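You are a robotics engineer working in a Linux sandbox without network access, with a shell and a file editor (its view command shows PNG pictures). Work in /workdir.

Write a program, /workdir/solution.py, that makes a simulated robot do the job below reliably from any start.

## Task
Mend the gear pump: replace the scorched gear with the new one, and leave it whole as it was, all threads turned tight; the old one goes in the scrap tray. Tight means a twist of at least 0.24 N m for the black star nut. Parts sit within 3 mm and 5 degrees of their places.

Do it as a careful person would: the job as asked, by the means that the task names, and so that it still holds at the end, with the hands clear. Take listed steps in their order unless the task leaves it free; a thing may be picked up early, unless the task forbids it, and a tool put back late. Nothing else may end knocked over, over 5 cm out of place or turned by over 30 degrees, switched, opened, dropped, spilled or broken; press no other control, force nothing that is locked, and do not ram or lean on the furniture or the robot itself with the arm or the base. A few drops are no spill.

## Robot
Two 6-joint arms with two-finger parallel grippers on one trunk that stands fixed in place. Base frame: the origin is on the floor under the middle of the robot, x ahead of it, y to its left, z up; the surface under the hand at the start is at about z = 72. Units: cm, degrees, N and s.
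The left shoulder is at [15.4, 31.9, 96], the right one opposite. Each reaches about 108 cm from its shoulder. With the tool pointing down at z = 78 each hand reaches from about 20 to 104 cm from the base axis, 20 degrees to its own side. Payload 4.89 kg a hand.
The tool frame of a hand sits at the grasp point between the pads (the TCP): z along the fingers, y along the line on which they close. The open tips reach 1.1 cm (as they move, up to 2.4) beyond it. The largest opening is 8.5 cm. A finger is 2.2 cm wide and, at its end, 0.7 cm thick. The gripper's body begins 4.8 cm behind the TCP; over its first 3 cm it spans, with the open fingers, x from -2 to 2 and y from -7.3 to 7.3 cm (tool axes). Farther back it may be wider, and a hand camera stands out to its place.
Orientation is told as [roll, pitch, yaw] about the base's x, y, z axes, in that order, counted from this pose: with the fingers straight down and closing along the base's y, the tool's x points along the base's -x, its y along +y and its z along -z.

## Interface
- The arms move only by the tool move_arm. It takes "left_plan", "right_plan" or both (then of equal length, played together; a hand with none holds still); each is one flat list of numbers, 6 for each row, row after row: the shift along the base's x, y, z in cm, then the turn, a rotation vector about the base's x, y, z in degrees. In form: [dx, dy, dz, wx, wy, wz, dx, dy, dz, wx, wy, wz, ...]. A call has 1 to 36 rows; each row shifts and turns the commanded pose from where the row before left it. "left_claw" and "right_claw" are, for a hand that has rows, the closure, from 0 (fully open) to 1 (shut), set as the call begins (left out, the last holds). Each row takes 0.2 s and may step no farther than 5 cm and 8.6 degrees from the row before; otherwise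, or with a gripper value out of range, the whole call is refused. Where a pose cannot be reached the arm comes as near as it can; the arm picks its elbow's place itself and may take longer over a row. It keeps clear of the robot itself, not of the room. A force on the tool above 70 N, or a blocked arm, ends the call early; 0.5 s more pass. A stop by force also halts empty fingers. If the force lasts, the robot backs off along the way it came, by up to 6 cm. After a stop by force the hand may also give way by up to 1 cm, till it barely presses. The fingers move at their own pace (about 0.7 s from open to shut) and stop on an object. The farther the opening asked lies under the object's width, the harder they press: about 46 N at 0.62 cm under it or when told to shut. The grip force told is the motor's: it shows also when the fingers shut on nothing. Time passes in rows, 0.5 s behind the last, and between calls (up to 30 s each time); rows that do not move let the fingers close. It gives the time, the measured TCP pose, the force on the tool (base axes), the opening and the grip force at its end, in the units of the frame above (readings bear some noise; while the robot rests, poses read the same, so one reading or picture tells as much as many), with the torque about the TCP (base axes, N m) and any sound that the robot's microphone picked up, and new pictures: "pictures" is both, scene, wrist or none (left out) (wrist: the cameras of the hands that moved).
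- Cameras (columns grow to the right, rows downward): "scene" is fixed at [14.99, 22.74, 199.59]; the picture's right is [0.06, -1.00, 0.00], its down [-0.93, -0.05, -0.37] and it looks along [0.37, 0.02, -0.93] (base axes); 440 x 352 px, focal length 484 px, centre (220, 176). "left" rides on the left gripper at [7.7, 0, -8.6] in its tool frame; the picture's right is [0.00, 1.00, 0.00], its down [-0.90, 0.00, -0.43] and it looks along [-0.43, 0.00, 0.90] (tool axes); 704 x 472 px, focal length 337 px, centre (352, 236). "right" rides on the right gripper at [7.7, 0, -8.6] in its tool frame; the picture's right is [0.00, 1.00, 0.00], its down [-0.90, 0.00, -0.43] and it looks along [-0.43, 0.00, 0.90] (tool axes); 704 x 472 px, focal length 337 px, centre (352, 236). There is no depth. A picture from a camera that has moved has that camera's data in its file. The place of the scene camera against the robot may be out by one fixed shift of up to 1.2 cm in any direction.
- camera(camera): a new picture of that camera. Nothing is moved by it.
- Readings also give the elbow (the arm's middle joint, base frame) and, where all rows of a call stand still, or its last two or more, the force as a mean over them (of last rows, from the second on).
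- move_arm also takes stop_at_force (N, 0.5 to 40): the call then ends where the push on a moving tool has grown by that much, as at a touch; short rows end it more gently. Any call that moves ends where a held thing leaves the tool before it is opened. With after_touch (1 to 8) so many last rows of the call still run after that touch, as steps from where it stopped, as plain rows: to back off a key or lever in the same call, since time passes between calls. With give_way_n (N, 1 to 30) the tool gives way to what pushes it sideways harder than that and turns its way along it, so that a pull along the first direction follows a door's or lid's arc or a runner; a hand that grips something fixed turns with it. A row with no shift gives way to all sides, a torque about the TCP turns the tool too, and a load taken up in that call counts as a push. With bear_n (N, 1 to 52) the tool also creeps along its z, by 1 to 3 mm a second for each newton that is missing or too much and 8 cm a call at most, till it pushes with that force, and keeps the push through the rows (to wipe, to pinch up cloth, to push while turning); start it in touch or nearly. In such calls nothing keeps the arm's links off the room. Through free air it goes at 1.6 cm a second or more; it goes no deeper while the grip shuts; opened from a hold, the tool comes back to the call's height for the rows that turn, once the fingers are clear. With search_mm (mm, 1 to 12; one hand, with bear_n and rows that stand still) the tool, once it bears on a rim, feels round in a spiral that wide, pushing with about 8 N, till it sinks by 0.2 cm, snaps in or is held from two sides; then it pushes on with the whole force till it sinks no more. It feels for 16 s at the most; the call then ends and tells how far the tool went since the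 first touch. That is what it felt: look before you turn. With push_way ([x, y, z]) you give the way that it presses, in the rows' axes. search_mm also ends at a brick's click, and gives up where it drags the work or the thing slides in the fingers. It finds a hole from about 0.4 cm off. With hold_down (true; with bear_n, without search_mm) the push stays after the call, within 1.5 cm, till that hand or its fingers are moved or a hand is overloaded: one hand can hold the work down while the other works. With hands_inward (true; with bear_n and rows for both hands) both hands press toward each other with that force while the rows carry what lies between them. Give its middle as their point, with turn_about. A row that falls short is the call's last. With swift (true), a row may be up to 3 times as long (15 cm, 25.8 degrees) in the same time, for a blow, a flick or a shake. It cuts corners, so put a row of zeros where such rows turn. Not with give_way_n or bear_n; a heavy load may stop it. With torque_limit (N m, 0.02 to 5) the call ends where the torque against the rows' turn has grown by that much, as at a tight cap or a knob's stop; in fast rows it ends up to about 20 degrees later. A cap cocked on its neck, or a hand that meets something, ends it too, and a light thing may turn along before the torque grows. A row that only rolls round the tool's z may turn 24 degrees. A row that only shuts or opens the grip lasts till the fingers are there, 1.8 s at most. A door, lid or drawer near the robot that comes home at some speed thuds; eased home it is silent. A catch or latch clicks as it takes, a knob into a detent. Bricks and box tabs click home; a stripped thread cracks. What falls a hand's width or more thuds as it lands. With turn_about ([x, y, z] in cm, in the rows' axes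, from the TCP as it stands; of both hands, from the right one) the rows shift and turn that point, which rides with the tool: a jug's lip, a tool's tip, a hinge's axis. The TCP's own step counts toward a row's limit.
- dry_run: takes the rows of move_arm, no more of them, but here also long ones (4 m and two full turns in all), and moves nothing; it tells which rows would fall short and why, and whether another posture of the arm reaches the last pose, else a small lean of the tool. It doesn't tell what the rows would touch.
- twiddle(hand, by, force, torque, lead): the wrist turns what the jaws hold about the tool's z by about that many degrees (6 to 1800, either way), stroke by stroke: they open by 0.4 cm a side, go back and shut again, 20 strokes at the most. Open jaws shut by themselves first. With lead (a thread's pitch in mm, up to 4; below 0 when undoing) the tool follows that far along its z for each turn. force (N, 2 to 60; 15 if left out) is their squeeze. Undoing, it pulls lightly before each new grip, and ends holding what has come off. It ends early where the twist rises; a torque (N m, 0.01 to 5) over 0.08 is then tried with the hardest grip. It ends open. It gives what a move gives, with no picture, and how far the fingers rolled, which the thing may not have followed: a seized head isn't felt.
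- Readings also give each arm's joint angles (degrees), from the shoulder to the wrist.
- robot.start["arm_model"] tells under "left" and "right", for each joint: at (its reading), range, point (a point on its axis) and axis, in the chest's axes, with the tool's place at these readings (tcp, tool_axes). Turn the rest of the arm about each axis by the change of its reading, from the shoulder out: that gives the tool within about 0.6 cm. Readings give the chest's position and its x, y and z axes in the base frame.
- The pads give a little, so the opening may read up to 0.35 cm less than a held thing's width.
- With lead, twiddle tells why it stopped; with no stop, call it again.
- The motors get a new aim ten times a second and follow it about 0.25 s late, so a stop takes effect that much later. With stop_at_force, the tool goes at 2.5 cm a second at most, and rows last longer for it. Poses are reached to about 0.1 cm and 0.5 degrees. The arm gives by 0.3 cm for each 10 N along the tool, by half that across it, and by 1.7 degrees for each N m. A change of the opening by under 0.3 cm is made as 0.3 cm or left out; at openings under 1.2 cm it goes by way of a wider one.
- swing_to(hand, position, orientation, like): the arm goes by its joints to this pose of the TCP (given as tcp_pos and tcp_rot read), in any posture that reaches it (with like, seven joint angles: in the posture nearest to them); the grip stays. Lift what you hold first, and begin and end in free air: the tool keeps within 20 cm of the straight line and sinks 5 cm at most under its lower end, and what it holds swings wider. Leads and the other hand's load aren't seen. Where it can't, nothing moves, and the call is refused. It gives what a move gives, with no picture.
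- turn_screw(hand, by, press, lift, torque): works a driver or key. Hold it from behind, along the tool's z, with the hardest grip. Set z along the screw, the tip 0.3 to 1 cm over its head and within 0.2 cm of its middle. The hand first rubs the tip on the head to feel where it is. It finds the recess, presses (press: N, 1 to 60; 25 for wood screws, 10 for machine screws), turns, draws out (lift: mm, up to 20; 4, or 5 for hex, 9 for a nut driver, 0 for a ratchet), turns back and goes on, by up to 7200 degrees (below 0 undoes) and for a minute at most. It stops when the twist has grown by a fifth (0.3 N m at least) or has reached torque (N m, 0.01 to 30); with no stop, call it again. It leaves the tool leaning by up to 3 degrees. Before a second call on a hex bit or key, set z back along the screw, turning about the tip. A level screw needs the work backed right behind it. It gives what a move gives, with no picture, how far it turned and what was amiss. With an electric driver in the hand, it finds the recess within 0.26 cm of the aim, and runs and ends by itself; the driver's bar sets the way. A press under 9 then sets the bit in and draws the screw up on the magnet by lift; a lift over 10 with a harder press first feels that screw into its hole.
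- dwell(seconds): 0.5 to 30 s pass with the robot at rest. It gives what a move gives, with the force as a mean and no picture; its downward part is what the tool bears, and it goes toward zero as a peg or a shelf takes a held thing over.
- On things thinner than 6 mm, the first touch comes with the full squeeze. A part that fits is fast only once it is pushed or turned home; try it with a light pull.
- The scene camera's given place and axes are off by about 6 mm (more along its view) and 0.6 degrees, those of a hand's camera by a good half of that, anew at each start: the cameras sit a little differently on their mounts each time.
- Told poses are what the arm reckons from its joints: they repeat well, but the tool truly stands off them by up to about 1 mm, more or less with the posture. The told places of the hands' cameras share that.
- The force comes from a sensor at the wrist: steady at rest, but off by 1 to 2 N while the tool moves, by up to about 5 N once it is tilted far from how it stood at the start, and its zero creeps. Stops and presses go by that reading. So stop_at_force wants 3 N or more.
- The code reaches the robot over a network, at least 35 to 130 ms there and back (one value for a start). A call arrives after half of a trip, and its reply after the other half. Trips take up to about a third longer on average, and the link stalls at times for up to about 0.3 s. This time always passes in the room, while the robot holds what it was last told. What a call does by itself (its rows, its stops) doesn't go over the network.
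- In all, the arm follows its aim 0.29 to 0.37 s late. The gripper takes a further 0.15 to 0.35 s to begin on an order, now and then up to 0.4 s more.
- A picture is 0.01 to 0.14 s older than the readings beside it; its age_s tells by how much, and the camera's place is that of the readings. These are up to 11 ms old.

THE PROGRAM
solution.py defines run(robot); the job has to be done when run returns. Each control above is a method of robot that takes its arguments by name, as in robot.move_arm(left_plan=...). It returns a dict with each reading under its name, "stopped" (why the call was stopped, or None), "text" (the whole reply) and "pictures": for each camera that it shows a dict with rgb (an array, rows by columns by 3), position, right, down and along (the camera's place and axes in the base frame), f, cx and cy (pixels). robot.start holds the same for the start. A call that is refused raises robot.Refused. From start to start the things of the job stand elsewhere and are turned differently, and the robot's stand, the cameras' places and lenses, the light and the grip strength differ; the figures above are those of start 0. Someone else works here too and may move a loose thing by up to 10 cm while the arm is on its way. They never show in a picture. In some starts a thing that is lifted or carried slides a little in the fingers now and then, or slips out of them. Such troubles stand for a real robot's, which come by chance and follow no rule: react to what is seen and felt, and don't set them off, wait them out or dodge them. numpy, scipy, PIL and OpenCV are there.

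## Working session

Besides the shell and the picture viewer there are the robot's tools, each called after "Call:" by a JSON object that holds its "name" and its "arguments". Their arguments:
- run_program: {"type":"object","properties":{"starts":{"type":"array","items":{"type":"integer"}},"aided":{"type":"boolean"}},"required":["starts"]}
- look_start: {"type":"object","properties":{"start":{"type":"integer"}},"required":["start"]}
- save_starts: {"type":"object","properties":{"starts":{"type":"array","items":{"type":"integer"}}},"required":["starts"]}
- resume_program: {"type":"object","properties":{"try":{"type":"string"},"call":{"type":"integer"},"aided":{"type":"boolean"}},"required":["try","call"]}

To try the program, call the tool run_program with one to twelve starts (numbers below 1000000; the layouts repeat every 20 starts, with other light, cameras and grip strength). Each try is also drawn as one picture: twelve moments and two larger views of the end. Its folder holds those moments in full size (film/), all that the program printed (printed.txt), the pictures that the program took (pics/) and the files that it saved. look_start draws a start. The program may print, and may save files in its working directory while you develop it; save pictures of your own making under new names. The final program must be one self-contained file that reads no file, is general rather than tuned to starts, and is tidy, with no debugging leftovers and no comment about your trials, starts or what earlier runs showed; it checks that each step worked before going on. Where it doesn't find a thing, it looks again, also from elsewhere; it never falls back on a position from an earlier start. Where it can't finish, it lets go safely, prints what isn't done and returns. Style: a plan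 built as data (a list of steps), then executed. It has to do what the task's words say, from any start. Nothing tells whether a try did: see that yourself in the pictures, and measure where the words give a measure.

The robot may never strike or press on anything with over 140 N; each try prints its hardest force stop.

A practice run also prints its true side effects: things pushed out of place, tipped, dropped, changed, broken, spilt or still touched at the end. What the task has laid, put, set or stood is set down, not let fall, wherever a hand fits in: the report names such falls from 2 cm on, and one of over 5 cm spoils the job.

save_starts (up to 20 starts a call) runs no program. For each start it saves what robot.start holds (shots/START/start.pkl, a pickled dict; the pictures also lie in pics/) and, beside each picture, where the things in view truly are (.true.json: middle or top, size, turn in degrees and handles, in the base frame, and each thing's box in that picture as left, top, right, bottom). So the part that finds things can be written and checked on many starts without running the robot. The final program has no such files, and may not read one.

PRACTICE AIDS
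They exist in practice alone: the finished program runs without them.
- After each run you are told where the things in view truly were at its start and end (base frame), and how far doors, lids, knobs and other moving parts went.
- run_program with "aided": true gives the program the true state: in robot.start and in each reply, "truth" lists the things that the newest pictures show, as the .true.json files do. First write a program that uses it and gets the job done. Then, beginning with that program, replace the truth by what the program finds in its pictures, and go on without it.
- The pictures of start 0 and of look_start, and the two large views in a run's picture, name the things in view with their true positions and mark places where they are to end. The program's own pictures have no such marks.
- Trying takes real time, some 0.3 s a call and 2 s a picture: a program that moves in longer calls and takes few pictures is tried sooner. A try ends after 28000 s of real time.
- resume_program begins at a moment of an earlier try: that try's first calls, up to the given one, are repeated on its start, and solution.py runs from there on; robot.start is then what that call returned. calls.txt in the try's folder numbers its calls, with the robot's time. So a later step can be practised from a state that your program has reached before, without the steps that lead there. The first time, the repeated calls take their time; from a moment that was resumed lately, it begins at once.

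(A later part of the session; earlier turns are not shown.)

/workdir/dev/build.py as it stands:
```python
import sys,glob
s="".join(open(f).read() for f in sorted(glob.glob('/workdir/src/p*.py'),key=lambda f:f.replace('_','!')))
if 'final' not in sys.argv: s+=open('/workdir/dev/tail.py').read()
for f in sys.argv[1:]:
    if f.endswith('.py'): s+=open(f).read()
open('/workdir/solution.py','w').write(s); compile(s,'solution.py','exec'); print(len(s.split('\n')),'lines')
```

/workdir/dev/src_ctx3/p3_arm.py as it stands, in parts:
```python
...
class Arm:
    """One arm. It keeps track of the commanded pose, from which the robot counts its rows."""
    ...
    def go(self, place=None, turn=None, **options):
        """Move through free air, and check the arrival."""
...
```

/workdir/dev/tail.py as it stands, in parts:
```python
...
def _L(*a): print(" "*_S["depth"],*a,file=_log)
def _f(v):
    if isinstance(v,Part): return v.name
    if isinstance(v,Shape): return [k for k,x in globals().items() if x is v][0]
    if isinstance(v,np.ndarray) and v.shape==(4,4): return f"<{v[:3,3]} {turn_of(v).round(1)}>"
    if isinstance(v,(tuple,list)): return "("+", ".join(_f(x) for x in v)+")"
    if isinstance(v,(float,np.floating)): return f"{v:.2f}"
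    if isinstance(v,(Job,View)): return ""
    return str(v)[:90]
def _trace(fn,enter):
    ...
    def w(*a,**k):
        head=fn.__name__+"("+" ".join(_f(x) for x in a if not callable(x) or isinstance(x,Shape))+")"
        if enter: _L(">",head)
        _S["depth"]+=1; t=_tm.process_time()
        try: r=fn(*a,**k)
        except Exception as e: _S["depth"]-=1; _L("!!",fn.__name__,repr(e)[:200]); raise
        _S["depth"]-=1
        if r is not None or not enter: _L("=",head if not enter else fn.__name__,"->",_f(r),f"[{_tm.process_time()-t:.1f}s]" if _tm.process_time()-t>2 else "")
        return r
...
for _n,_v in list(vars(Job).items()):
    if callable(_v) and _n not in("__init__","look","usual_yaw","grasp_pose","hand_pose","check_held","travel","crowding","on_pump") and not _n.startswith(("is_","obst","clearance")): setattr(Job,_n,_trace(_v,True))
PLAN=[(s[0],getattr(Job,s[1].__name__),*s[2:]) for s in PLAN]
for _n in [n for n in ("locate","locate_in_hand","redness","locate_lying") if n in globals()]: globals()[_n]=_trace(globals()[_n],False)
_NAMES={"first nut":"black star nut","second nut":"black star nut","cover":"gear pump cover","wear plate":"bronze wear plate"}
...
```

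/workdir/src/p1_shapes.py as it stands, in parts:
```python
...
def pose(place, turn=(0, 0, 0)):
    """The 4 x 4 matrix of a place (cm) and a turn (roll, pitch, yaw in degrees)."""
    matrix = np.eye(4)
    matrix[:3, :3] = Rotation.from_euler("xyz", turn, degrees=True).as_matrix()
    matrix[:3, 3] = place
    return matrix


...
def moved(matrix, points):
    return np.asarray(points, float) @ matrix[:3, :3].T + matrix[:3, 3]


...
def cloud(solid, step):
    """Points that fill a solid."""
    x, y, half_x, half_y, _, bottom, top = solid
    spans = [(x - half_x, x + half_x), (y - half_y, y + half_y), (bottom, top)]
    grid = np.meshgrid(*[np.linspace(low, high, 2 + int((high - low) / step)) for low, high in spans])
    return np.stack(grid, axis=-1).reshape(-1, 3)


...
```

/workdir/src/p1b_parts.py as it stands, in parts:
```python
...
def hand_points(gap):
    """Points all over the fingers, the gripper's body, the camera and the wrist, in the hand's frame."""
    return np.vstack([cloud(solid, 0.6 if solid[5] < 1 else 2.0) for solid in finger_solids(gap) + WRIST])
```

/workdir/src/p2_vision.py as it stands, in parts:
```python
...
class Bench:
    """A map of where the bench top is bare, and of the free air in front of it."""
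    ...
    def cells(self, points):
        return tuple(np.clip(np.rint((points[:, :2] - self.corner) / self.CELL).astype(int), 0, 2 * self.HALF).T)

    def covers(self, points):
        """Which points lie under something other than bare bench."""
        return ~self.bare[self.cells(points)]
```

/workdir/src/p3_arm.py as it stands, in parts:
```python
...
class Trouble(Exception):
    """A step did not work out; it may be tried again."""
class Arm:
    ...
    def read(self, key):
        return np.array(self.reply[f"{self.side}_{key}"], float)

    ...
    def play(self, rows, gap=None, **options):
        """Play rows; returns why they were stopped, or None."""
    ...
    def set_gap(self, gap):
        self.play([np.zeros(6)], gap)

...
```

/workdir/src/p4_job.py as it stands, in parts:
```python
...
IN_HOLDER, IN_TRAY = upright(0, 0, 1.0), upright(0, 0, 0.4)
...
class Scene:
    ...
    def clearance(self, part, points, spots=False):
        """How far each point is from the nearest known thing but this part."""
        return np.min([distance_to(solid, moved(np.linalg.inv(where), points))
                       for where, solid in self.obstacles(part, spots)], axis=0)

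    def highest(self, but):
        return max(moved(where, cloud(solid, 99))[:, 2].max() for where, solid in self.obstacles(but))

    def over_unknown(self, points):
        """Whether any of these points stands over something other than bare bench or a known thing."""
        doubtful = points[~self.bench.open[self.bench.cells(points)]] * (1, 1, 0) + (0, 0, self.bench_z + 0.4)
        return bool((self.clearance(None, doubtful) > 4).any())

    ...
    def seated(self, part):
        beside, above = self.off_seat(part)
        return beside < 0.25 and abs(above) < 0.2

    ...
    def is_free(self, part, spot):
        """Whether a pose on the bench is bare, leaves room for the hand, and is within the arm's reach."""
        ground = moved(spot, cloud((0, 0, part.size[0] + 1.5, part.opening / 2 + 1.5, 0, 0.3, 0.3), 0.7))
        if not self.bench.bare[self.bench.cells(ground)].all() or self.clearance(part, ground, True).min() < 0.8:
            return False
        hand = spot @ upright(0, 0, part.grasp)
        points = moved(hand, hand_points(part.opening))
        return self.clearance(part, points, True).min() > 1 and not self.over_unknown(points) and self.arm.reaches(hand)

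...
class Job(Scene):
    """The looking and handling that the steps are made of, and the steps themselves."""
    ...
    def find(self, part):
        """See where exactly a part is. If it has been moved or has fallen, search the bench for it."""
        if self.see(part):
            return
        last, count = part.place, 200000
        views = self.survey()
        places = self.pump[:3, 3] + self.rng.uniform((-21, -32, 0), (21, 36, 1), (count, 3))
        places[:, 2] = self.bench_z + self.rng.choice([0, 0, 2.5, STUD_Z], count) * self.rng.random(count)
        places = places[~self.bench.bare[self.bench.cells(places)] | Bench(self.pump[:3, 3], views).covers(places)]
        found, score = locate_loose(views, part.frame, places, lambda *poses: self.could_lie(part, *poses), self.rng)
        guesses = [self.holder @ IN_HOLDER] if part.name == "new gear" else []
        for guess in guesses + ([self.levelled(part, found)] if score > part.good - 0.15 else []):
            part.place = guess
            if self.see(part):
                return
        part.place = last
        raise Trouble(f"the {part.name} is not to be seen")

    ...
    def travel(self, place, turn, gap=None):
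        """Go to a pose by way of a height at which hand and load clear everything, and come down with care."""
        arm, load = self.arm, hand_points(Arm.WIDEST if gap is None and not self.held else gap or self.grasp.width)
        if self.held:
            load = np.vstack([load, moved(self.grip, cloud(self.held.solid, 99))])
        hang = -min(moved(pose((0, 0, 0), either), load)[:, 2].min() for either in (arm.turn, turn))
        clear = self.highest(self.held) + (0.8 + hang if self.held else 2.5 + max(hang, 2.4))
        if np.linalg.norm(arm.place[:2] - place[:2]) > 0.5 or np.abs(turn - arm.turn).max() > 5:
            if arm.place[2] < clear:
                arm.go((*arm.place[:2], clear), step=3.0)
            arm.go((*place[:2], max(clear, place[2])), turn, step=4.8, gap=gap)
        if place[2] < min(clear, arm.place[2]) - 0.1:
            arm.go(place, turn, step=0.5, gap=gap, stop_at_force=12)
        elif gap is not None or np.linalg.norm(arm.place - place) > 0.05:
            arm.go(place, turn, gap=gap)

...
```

```bash
cd /workdir && python - <<'E'
s=open('src/p4_job.py').read()
def rep(a,b):
    global s
    assert s.count(a)==1,(s.count(a),a); s=s.replace(a,b)
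rep('''        last, count = part.place, 200000
''','''        last, count = part.place, 500000
''')
rep('''        places = places[~self.bench.bare[self.bench.cells(places)] | Bench(self.pump[:3, 3], views).covers(places)]
''','''        places = places[~Bench(self.pump[:3, 3], views).is_bare(places) | (self.rng.random(count) < 0.25)]
''')
rep('''        guesses = [self.holder @ IN_HOLDER] if part.name == "new gear" else []
''','''        homes = [(self.holder, IN_HOLDER), (self.pump, part.seat)] if part.name == "new gear" else []
        guesses = [base @ home for base, home in homes if home is not None]
''')
rep('''        arm, load = self.arm, hand_points(Arm.WIDEST if gap is None and not self.held else gap or self.grasp.width)
        if self.held:
            load = np.vstack([load, moved(self.grip, cloud(self.held.solid, 99))])
        hang = -min(moved(pose((0, 0, 0), either), load)[:, 2].min() for either in (arm.turn, turn))
        clear = self.highest(self.held) + (0.8 + hang if self.held else 2.5 + max(hang, 2.4))
''','''        arm, load = self.arm, hand_points(0)
        if self.held:
            load = np.vstack([hand_points(self.grasp.width), moved(self.grip, cloud(self.held.solid, 99))])
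        hang = -min(moved(pose((0, 0, 0), either), load)[:, 2].min() for either in (arm.turn, turn))
        clear = self.highest(self.held) + hang + 0.9
''')
rep("if not self.bench.bare[self.bench.cells(ground)].all() or self.clearance(part, ground, True).min() < 0.8:","if not self.bench.is_bare(ground).all() or self.clearance(part, ground, True).min() < 1.3:")
rep("points[~self.bench.open[self.bench.cells(points)]]","points[~self.bench.is_open(points)]")
rep("return beside < 0.25 and abs(above) < 0.2","return beside < 0.25 and abs(above) < 0.3")
open('src/p4_job.py','w').write(s)
s=open('src/p2_vision.py').read()
rep('''    def covers(self, points):
        """Which points lie under something other than bare bench."""
        return ~self.bare[self.cells(points)]
''','''    def is_bare(self, points):
        return self.bare[self.cells(points)]

    def is_open(self, points):
        return self.open[self.cells(points)]
''')
open('src/p2_vision.py','w').write(s)
s=open('dev/tail.py').read()
rep('''"check_held","travel","crowding","on_pump")''','''"check_held","holds","travel","see")''')
rep('''PLAN=[(s[0]''','''for _n in ("choose_grasp","keep_spot"): setattr(Scene,_n,_trace(getattr(Scene,_n),True))
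PLAN=[(s[0]''')
rep('''    if isinstance(v,Shape)''','''    if isinstance(v,Grasp): return f"G{_f(v.hand)} open{v.opening} plain={v.plain} rest{_f(v.rest)} yaw{v.yaw:.0f}"
    if isinstance(v,np.ndarray) and len(v)>50: return f"[{len(v)}]"
    if isinstance(v,np.random.Generator): return ""
    if isinstance(v,Shape)''')
rep('''"redness","locate_lying") if n in globals()]: globals()[_n]=_trace(globals()[_n],False)''','''"redness","locate_loose","fit_freely") if n in globals()]: globals()[_n]=_trace(globals()[_n],False)''')
rep('''    _S["depth"]+=1; t=_tm.process_time()''','''    _S["depth"]+=1; t=_tm.process_time(); q=_S.get("quiet"); _S["quiet"]=q or fn.__name__ in("locate_in_hand","locate_loose")''')
rep('''_S["depth"]-=1; _L("!!"''','''_S["depth"]-=1; _S["quiet"]=q; _L("!!"''')
rep('''        _S["depth"]-=1
        if r is not None or not enter:''','''        _S["depth"]-=1; _S["quiet"]=q
        if not q and (r is not None or not enter):''')
open('dev/tail.py','w').write(s)
E
cat > dev/inj.py <<'E'

# ---- induced drops (dev only): once per crossing of plate and cover
_travel=Job.travel; _done=set()
def _inj(self,place,turn,gap=None):
    part=self.held
    if part and part.name in INJ_PARTS and self.aloft and self.grasp.plain:
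        rng=_S.setdefault("rng",np.random.default_rng(int(self.robot.start["pictures"]["left"]["rgb"].sum())+INJ_SEED))
        c=self.pump[:2,3]; a,b=self.arm.place[:2]-c,place[:2]-c; far=a if np.linalg.norm(a)>np.linalg.norm(b) else b
        key=(part.name,far is a)
        if key not in _done and np.linalg.norm(far)>8 and np.linalg.norm(a-b)>5:
            _done.add(key); d=rng.uniform(*INJ_RANGE); p=c+far/np.linalg.norm(far)*d
            z=self.highest(part)-self.grip[2,3]+.9
            self.arm.go((*self.arm.place[:2],z)); self.arm.go((*p,z),turn,step=4.8)
            self.arm.set_gap(part.width+.35); self.arm.play([np.zeros(6)]*2); self.arm.set_gap(0); self.arm.play([np.zeros(6)]*5)
            T=[t for t in self.arm.reply.get("truth") or [] if t["name"]==_NAMES.get(part.name,part.name)]
            _L("INJ",part.name,"at",(p-c).round(1),"->",[((np.array(t["centre"])-self.pump[:3,3]).round(1),t["yaw"],t["tilt"]) for t in T],"gap",self.arm.gap)
            raise Trouble("induced drop")
    return _travel(self,place,turn,gap)
Job.travel=_inj
INJ_PARTS=("cover","wear plate"); INJ_RANGE=(.5,10); INJ_SEED=0
E
python dev/build.py
```

```text
1473 lines
```

Call:
{"name": "run_program", "arguments": {"starts": [26,27], "aided": true}}

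```text
start 26: the program ran to its end; ended at 836 s after 483 calls; force stops 0; side effects: none; picture: runs/022_start26/film.png
truly, at the start (base frame, cm): new gear middle [50.8, 6.9, 75.5], turned -80.0 degrees; bronze wear plate middle [44.5, 25.0, 78.6], turned -90.0 degrees; gear pump cover middle [44.5, 25.0, 80.3], turned -90.0 degrees; black star nut middle [44.5, 29.7, 82.3], turned -90.0 degrees; black star nut middle [44.5, 20.3, 82.3], turned -90.0 degrees; scrap top [55.0, 47.0, 72.4], turned -90.0 degrees; wooden gear holder middle [50.8, 6.9, 72.9], turned -80.0 degrees; scrap tray middle [55.0, 47.0, 73.5], turned -90.0 degrees; gear pump leaflet middle [73.0, 17.1, 85.3], turned -88.0 degrees; thin blue hose middle [44.2, -17.7, 72.4]; thin blue hose middle [54.9, -17.7, 72.4]; thin blue hose middle [33.5, -17.7, 72.4]; blue hose coupler middle [46.5, -28.2, 72.8], turned -146.0 degrees; blue hose coupler middle [41.9, -28.2, 72.8], turned -127.0 degrees; blue hose coupler middle [52.6, -28.2, 72.8], turned -127.0 degrees; blue hose coupler middle [57.2, -28.2, 72.8], turned -146.0 degrees
truly, at the end (base frame, cm): bronze wear plate middle [44.5, 25.0, 78.6], turned -90.0 degrees; gear pump cover middle [44.5, 25.0, 80.3], turned -90.0 degrees; black star nut middle [44.5, 29.7, 82.3], turned -22.0 degrees; black star nut middle [44.5, 20.3, 82.3], turned -25.0 degrees; scorched gear middle [55.1, 46.6, 74.9], turned -91.0 degrees; scrap top [55.0, 47.0, 72.4], turned -90.0 degrees; wooden gear holder middle [50.9, 6.9, 72.9], turned -80.0 degrees; scrap tray middle [55.0, 47.0, 73.5], turned -90.0 degrees; gear pump leaflet middle [73.0, 17.1, 85.3], turned -88.0 degrees
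The pump is mended.

start 27: the program ran to its end; ended at 799 s after 480 calls; force stops 0; side effects: none; picture: runs/022_start27/film.png
truly, at the start (base frame, cm): new gear middle [54.6, 10.9, 75.5], turned -78.0 degrees; bronze wear plate middle [44.5, 25.0, 78.6], turned -90.0 degrees; gear pump cover middle [44.5, 25.0, 80.3], turned -90.0 degrees; black star nut middle [44.5, 29.7, 82.3], turned -90.0 degrees; black star nut middle [44.5, 20.3, 82.3], turned -90.0 degrees; scrap top [55.0, 47.0, 72.4], turned -90.0 degrees; scrap tray middle [55.0, 47.0, 73.5], turned -90.0 degrees; wooden gear holder middle [54.6, 10.9, 72.9], turned -78.0 degrees; gear pump leaflet middle [72.9, 29.3, 85.3], turned -93.0 degrees; thin blue hose middle [44.2, -17.7, 72.4]; thin blue hose middle [54.9, -17.7, 72.4]
truly, at the end (base frame, cm): bronze wear plate middle [44.6, 25.0, 78.6], turned -90.0 degrees; gear pump cover middle [44.6, 25.0, 80.3], turned -90.0 degrees; black star nut middle [44.5, 29.7, 82.3], turned -25.0 degrees; black star nut middle [44.5, 20.3, 82.3], turned -23.0 degrees; scorched gear middle [55.0, 47.1, 74.9], turned -55.0 degrees; scrap top [55.0, 47.0, 72.4], turned -90.0 degrees; wooden gear holder middle [54.6, 10.9, 72.9], turned -78.0 degrees; gear pump leaflet middle [72.9, 29.3, 85.3], turned -93.0 degrees; scrap tray middle [55.0, 47.0, 73.5], turned -90.0 degrees
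The pump is mended.
```

```bash
cd /workdir && ls && wc -l src/*.py dev/tail.py dev/inj.py
```

```text
dev
log.txt
pics
runs
shots
solution.py
src
start0
view
    9 src/p0_head.py
  141 src/p1_shapes.py
   66 src/p1b_parts.py
  323 src/p2_vision.py
  131 src/p3_arm.py
  732 src/p4_job.py
   70 dev/tail.py
   20 dev/inj.py
 1492 total
```

```bash
cd /workdir && cat src/p0_head.py src/p1_shapes.py src/p1b_parts.py
```

```text
"""Mend the gear pump: open it, swap the scorched gear for the new one, and close it tight again.

The left arm does the work, guided by its hand camera. Every thing is found by fitting its edges to the
pictures. Units are cm, degrees, N and N m. PLAN, at the end of the file, lists the steps.
"""
from dataclasses import dataclass
from functools import lru_cache
from itertools import product

import cv2
import numpy as np
from scipy.spatial.transform import Rotation

# ---------------------------------------------------------------- poses


def pose(place, turn=(0, 0, 0)):
    """The 4 x 4 matrix of a place (cm) and a turn (roll, pitch, yaw in degrees)."""
    matrix = np.eye(4)
    matrix[:3, :3] = Rotation.from_euler("xyz", turn, degrees=True).as_matrix()
    matrix[:3, 3] = place
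    return matrix


def upright(x, y, z, yaw=0.0):
    return pose((x, y, z), (0, 0, yaw))


def moved(matrix, points):
    return np.asarray(points, float) @ matrix[:3, :3].T + matrix[:3, 3]


def turn_of(matrix):
    return Rotation.from_matrix(matrix[:3, :3]).as_euler("xyz", degrees=True)


def tilt_of(matrix):
    return np.degrees(np.arccos(np.clip(matrix[2, 2], -1, 1)))


def wrap(angle, period=360.0):
    return (angle + period / 2) % period - period / 2


# ---------------------------------------------------------------- what the parts look like


def box(half_x, half_y, radius, x=0.0, y=0.0):
    """The outline of a rectangle with round corners."""
    arcs = []
    for quarter, (sx, sy) in enumerate([(1, 1), (-1, 1), (-1, -1), (1, -1)]):
        a = (quarter + np.linspace(0, 1, 13)) * np.pi / 2
        arcs.append(np.c_[x + sx * (half_x - radius) + radius * np.cos(a),
                          y + sy * (half_y - radius) + radius * np.sin(a)])
    return np.vstack(arcs)


def ring(radius, x=0.0, y=0.0):
    return box(radius, radius, radius, x, y)


def toothed(count, profile):
    """The outline of a wheel from half a tooth, given as (degrees from its tip, radius)."""
    tooth = [(-a, r) for a, r in profile[:0:-1]] + list(profile)
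    a, r = np.array([(a + 360 * k / count, r) for k in range(count) for a, r in tooth]).T
    return np.c_[r * np.cos(np.radians(a)), r * np.sin(np.radians(a))]


class Shape:
    """The edges of a thing, as points with directions, and the solids that may hide them.

    An outline is (closed line, height); a hem is the outline at the lower end of a wall, which shows from
    outside only; a solid is (x, y, half x, half y, corner radius, bottom, top).
    The origin lies in the middle of the foot. The thing looks the same after a turn by its period.
    """

    def __init__(self, outlines, solids, period, step=0.15, hems=()):
        points, along, hem = [], [], []
        for k, (line, z) in enumerate([*outlines, *hems]):
            line = np.vstack([line, line[:1]])
            run = np.r_[0, np.cumsum(np.linalg.norm(np.diff(line, axis=0), axis=1))]
            s = np.linspace(0, run[-1], max(16, int(run[-1] / step)), endpoint=False)
            here, ahead, behind = (np.c_[np.interp(u % run[-1], run, line[:, 0]),
                                         np.interp(u % run[-1], run, line[:, 1]), np.full(len(s), z)]
                                   for u in (s, s + 0.04, s - 0.04))
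            points.append(here)
            along.append((ahead - behind) / np.linalg.norm(ahead - behind, axis=1)[:, None])
            hem.append(np.full(len(s), k >= len(outlines)))
        self.points, self.along, self.hem = np.vstack(points), np.vstack(along), np.concatenate(hem)
        self.solids, self.period = solids, period

    def shown(self, where, eye):
        """Which points the thing itself leaves in sight, when it stands at a pose."""
        eye = moved(np.linalg.inv(where), eye)
        ray = eye - self.points
        facing = np.cross(ray, self.along)[:, 2] > 0.1 * np.linalg.norm(ray, axis=1)
        return (facing | ~self.hem) & ~hidden(self.points, eye, self.solids)


class Wireframe(Shape):
    """A part as it is seen from any side: a wall between two heights, and the marks above and below it."""

    def __init__(self, wall, bottom, top, marks, period):
        super().__init__(marks, [], period, 0.15, hems=[(wall, bottom), (wall, top)])
        self.rim, self.hem = self.hem, np.zeros_like(self.hem)
        self.face = np.sign(self.points[:, 2] - (bottom + top) / 2)

    def facing(self, eyes, index=slice(None)):
        """Which points are in sight from each of many eyes, given in the part's frame."""
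        ray, along = eyes[:, None] - self.points[index], self.along[index]
        outward = ray[..., 0] * along[:, 1] - ray[..., 1] * along[:, 0]
        return (ray[..., 2] * self.face[index] > 3) | (self.rim[index] & (outward > 3))

    def shown(self, where, eye):
        return self.facing(moved(np.linalg.inv(where), [eye]))[0]


def distance_to(solid, points):
    """How far points lie outside a solid; below 0 inside."""
    x, y, half_x, half_y, radius, bottom, top = solid
    q = np.abs(points[:, :2] - (x, y)) - (half_x - radius, half_y - radius)
    aside = np.linalg.norm(np.maximum(q, 0), axis=1) + np.minimum(q.max(axis=1), 0) - radius
    return np.maximum(aside, np.maximum(bottom - points[:, 2], points[:, 2] - top))


def cloud(solid, step):
    """Points that fill a solid."""
    x, y, half_x, half_y, _, bottom, top = solid
    spans = [(x - half_x, x + half_x), (y - half_y, y + half_y), (bottom, top)]
    grid = np.meshgrid(*[np.linspace(low, high, 2 + int((high - low) / step)) for low, high in spans])
    return np.stack(grid, axis=-1).reshape(-1, 3)


def hidden(points, eye, solids):
    """Which points a solid hides from the eye, all in the solids' frame."""
    covered = np.zeros(len(points), bool)
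    ray = eye - points
    rise = np.where(np.abs(ray[:, 2]) < 1e-6, 1e-6, ray[:, 2])
    for x, y, half_x, half_y, radius, bottom, top in solids:
        for z in np.linspace(bottom, top, 2 + int((top - bottom) / 0.3)):
            t = (z - points[:, 2]) / rise
            q = np.abs(points[:, :2] + t[:, None] * ray[:, :2] - (x, y)) - (half_x - radius, half_y - radius)
            depth = radius - np.linalg.norm(np.maximum(q, 0), axis=1) - np.minimum(q.max(axis=1), 0)
            covered |= (depth > 0.02) & (t * np.abs(rise) > 0.08) & (t < 1)
    return covered


def post(x, radius, bottom, top):
    return (x, 0, radius, radius, radius, bottom, top)

STUD_X, SHAFT_X = 4.7, 1.625
GEAR_Z, PLATE_Z, COVER_Z, NUT_Z, STUD_Z = 3.8, 6.2, 7.0, 9.2, 10.4  # heights on the pump
SIDES = (-1, 1)

STAR = toothed(7, [(a, 1.535 + 0.133 * np.cos(np.radians(7 * a))) for a in np.linspace(0, 180 / 7, 7)])
COG = toothed(10, [(0, 1.865), (2.2, 1.865), (7.05, 1.65), (9.7, 1.43), (11.4, 1.205), (18, 1.205)])
POCKET = np.array([(SHAFT_X + 2.0 * np.cos(a), 2.0 * np.sin(a)) for a in np.radians(np.linspace(-144, 144, 60))])
BASE_LINES = [(box(7.7, 4.75, 0.15), 0.8), (box(4.81, 0.61, 0.02, 0, -3.8), 0.8),
              *[(ring(0.635, a * 6.6, b * 3.7), 0.85) for a in SIDES for b in SIDES]]
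BODY = [(0, 0, 4.3, 2.2, 0.1, 0.8, 2.4), (0, 0, 5.8, 2.6, 0.6, 2.4, PLATE_Z), (0, 0, 1.3, 4.2, 0.2, 3.4, 5.8)]
BASE = (0, 0, 7.7, 4.75, 0.1, 0, 0.8)
STUDS = [post(side * STUD_X, 0.5, PLATE_Z, STUD_Z) for side in SIDES]
SHAFTS = [post(side * SHAFT_X, 0.65, PLATE_Z, 8.8) for side in SIDES]
LIDS = [(0, 0, 6.0, 2.9, 0.6, PLATE_Z, COVER_Z), (0, 0, 5.8, 2.6, 0.6, COVER_Z, NUT_Z)]

WHOLE_PUMP = Shape(
    [*BASE_LINES, (box(5.79, 2.585, 0.6), NUT_Z), *[(ring(0.95, side * SHAFT_X), 9.6) for side in SIDES],
     *[(ring(0.44, side * STUD_X), 11.3) for side in SIDES]],
    [*BODY, *LIDS, *[post(side * STUD_X, 1.7, 10.0, 11.25) for side in SIDES]], 360)
OPEN_PUMP = Shape([*BASE_LINES, (box(5.8, 2.6, 0.6), PLATE_Z), (np.vstack([POCKET, -POCKET]), PLATE_Z)],
                  [*BODY, *STUDS, *SHAFTS], 360)
NUT = Shape([(STAR, 2.1), (ring(0.43), 2.1)], [post(0, 1.35, 0.9, 2.05)], 360 / 7, 0.08, hems=[(STAR, 0.88)])
COVER = Shape([(box(5.79, 2.585, 0.6), 2.2), *[(ring(0.95, side * SHAFT_X), 2.6) for side in SIDES],
               *[(ring(0.51, side * STUD_X), 2.2) for side in SIDES]],
              [(0, 0, 5.8, 2.6, 0.6, 0, 2.2), *[post(side * SHAFT_X, 1.0, 2.2, 2.5) for side in SIDES]], 180)
PLATE = Shape([(box(5.99, 2.875, 0.6), 0.8), *[(ring(0.7, side * SHAFT_X), 0.8) for side in SIDES],
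               *[(ring(0.51, side * STUD_X), 0.8) for side in SIDES]], [(0, 0, 6.0, 2.9, 0.6, 0, 0.8)], 180)
GEAR = Shape([(COG, 2.4), (ring(0.52), 5.0), (ring(0.52), 5.0)],
             [post(0, 1.18, 0.8, 2.35), post(0, 0.62, 2.4, 4.9)], 36, 0.08, hems=[(COG, 0.8)])
HOLDER = Shape([(box(3.5, 3.5, 0.5), 1.8)], [(0, 0, 3.5, 3.5, 0.5, 0, 1.8), post(0, 1.9, 1.8, 3.4), post(0, 0.6, 3.4, 6)], 90)
TRAY = Shape([(box(6.44, 4.94, 0.8), 3.0), (box(6.15, 4.65, 0.55), 3.0)], [], 180, 0.25)
TRAY_WALLS = [(0, 0, 6.5, 5.0, 0.8, 0, 0.4), *[(side * 6.3, 0, 0.2, 5.0, 0.1, 0, 3.0) for side in SIDES],
              *[(0, side * 4.8, 6.5, 0.2, 0.1, 0, 3.0) for side in SIDES]]

SHAFT_HOLES = [ring(0.7, side * SHAFT_X) for side in SIDES]
STUD_HOLES = [ring(0.51, side * STUD_X) for side in SIDES]
LOOSE_COVER = Wireframe(box(5.79, 2.585, 0.6), 0, 2.2,
                        [*[(hole, 0) for hole in SHAFT_HOLES + STUD_HOLES], *[(hole, 2.2) for hole in STUD_HOLES],
                         *[(ring(0.95, side * SHAFT_X), 2.6) for side in SIDES]], 180)
LOOSE_PLATE = Wireframe(box(5.99, 2.875, 0.6), 0, 0.8, [(hole, z) for hole in SHAFT_HOLES + STUD_HOLES for z in (0, 0.8)], 180)
LOOSE_NUT = Wireframe(STAR, 0.88, 2.1, [(ring(0.43), 2.1), (ring(0.43), 0)], 360 / 7)
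LOOSE_GEAR = Wireframe(COG, 0.8, 2.4, [(ring(0.55), 5.0), (ring(0.55), 0)], 36)

WRIST = [(0, 0, 2.0, 4.0, 0.1, 2.6, 8.0), (-7.7, 0, 2.5, 3.0, 0.1, 5.5, 11.0), (0, 0, 4.5, 4.5, 0.1, 8.0, 22.0)]


def finger_solids(gap):
    """The fingers and their links, in the hand's frame and with a margin."""
    tip = -finger_reach(gap)
    return [solid for side in SIDES for solid in (
        (0, side * (gap / 2 + 0.42), 1.2, 0.45, 0.05, tip - 0.1, tip + 4.0),
        (0, side * (gap / 2 + 1.0), 1.25, 1.0, 0.05, tip + 1.8, tip + 4.0),
        (0, side * (gap / 4 + 4.0), 2.1, 3.7 - gap / 4, 0.05, tip + 4.0, 8.0))]


def finger_reach(gap):
    """How far the finger tips stand beyond the TCP."""
    return float(np.interp(gap, [2.0, 3.3, 4.5, 5.8, 7.1, 8.5], [2.43, 2.33, 2.19, 1.94, 1.61, 1.1]))


@lru_cache(maxsize=None)
def hand_points(gap):
    """Points all over the fingers, the gripper's body, the camera and the wrist, in the hand's frame."""
    return np.vstack([cloud(solid, 0.6 if solid[5] < 1 else 2.0) for solid in finger_solids(gap) + WRIST])
```

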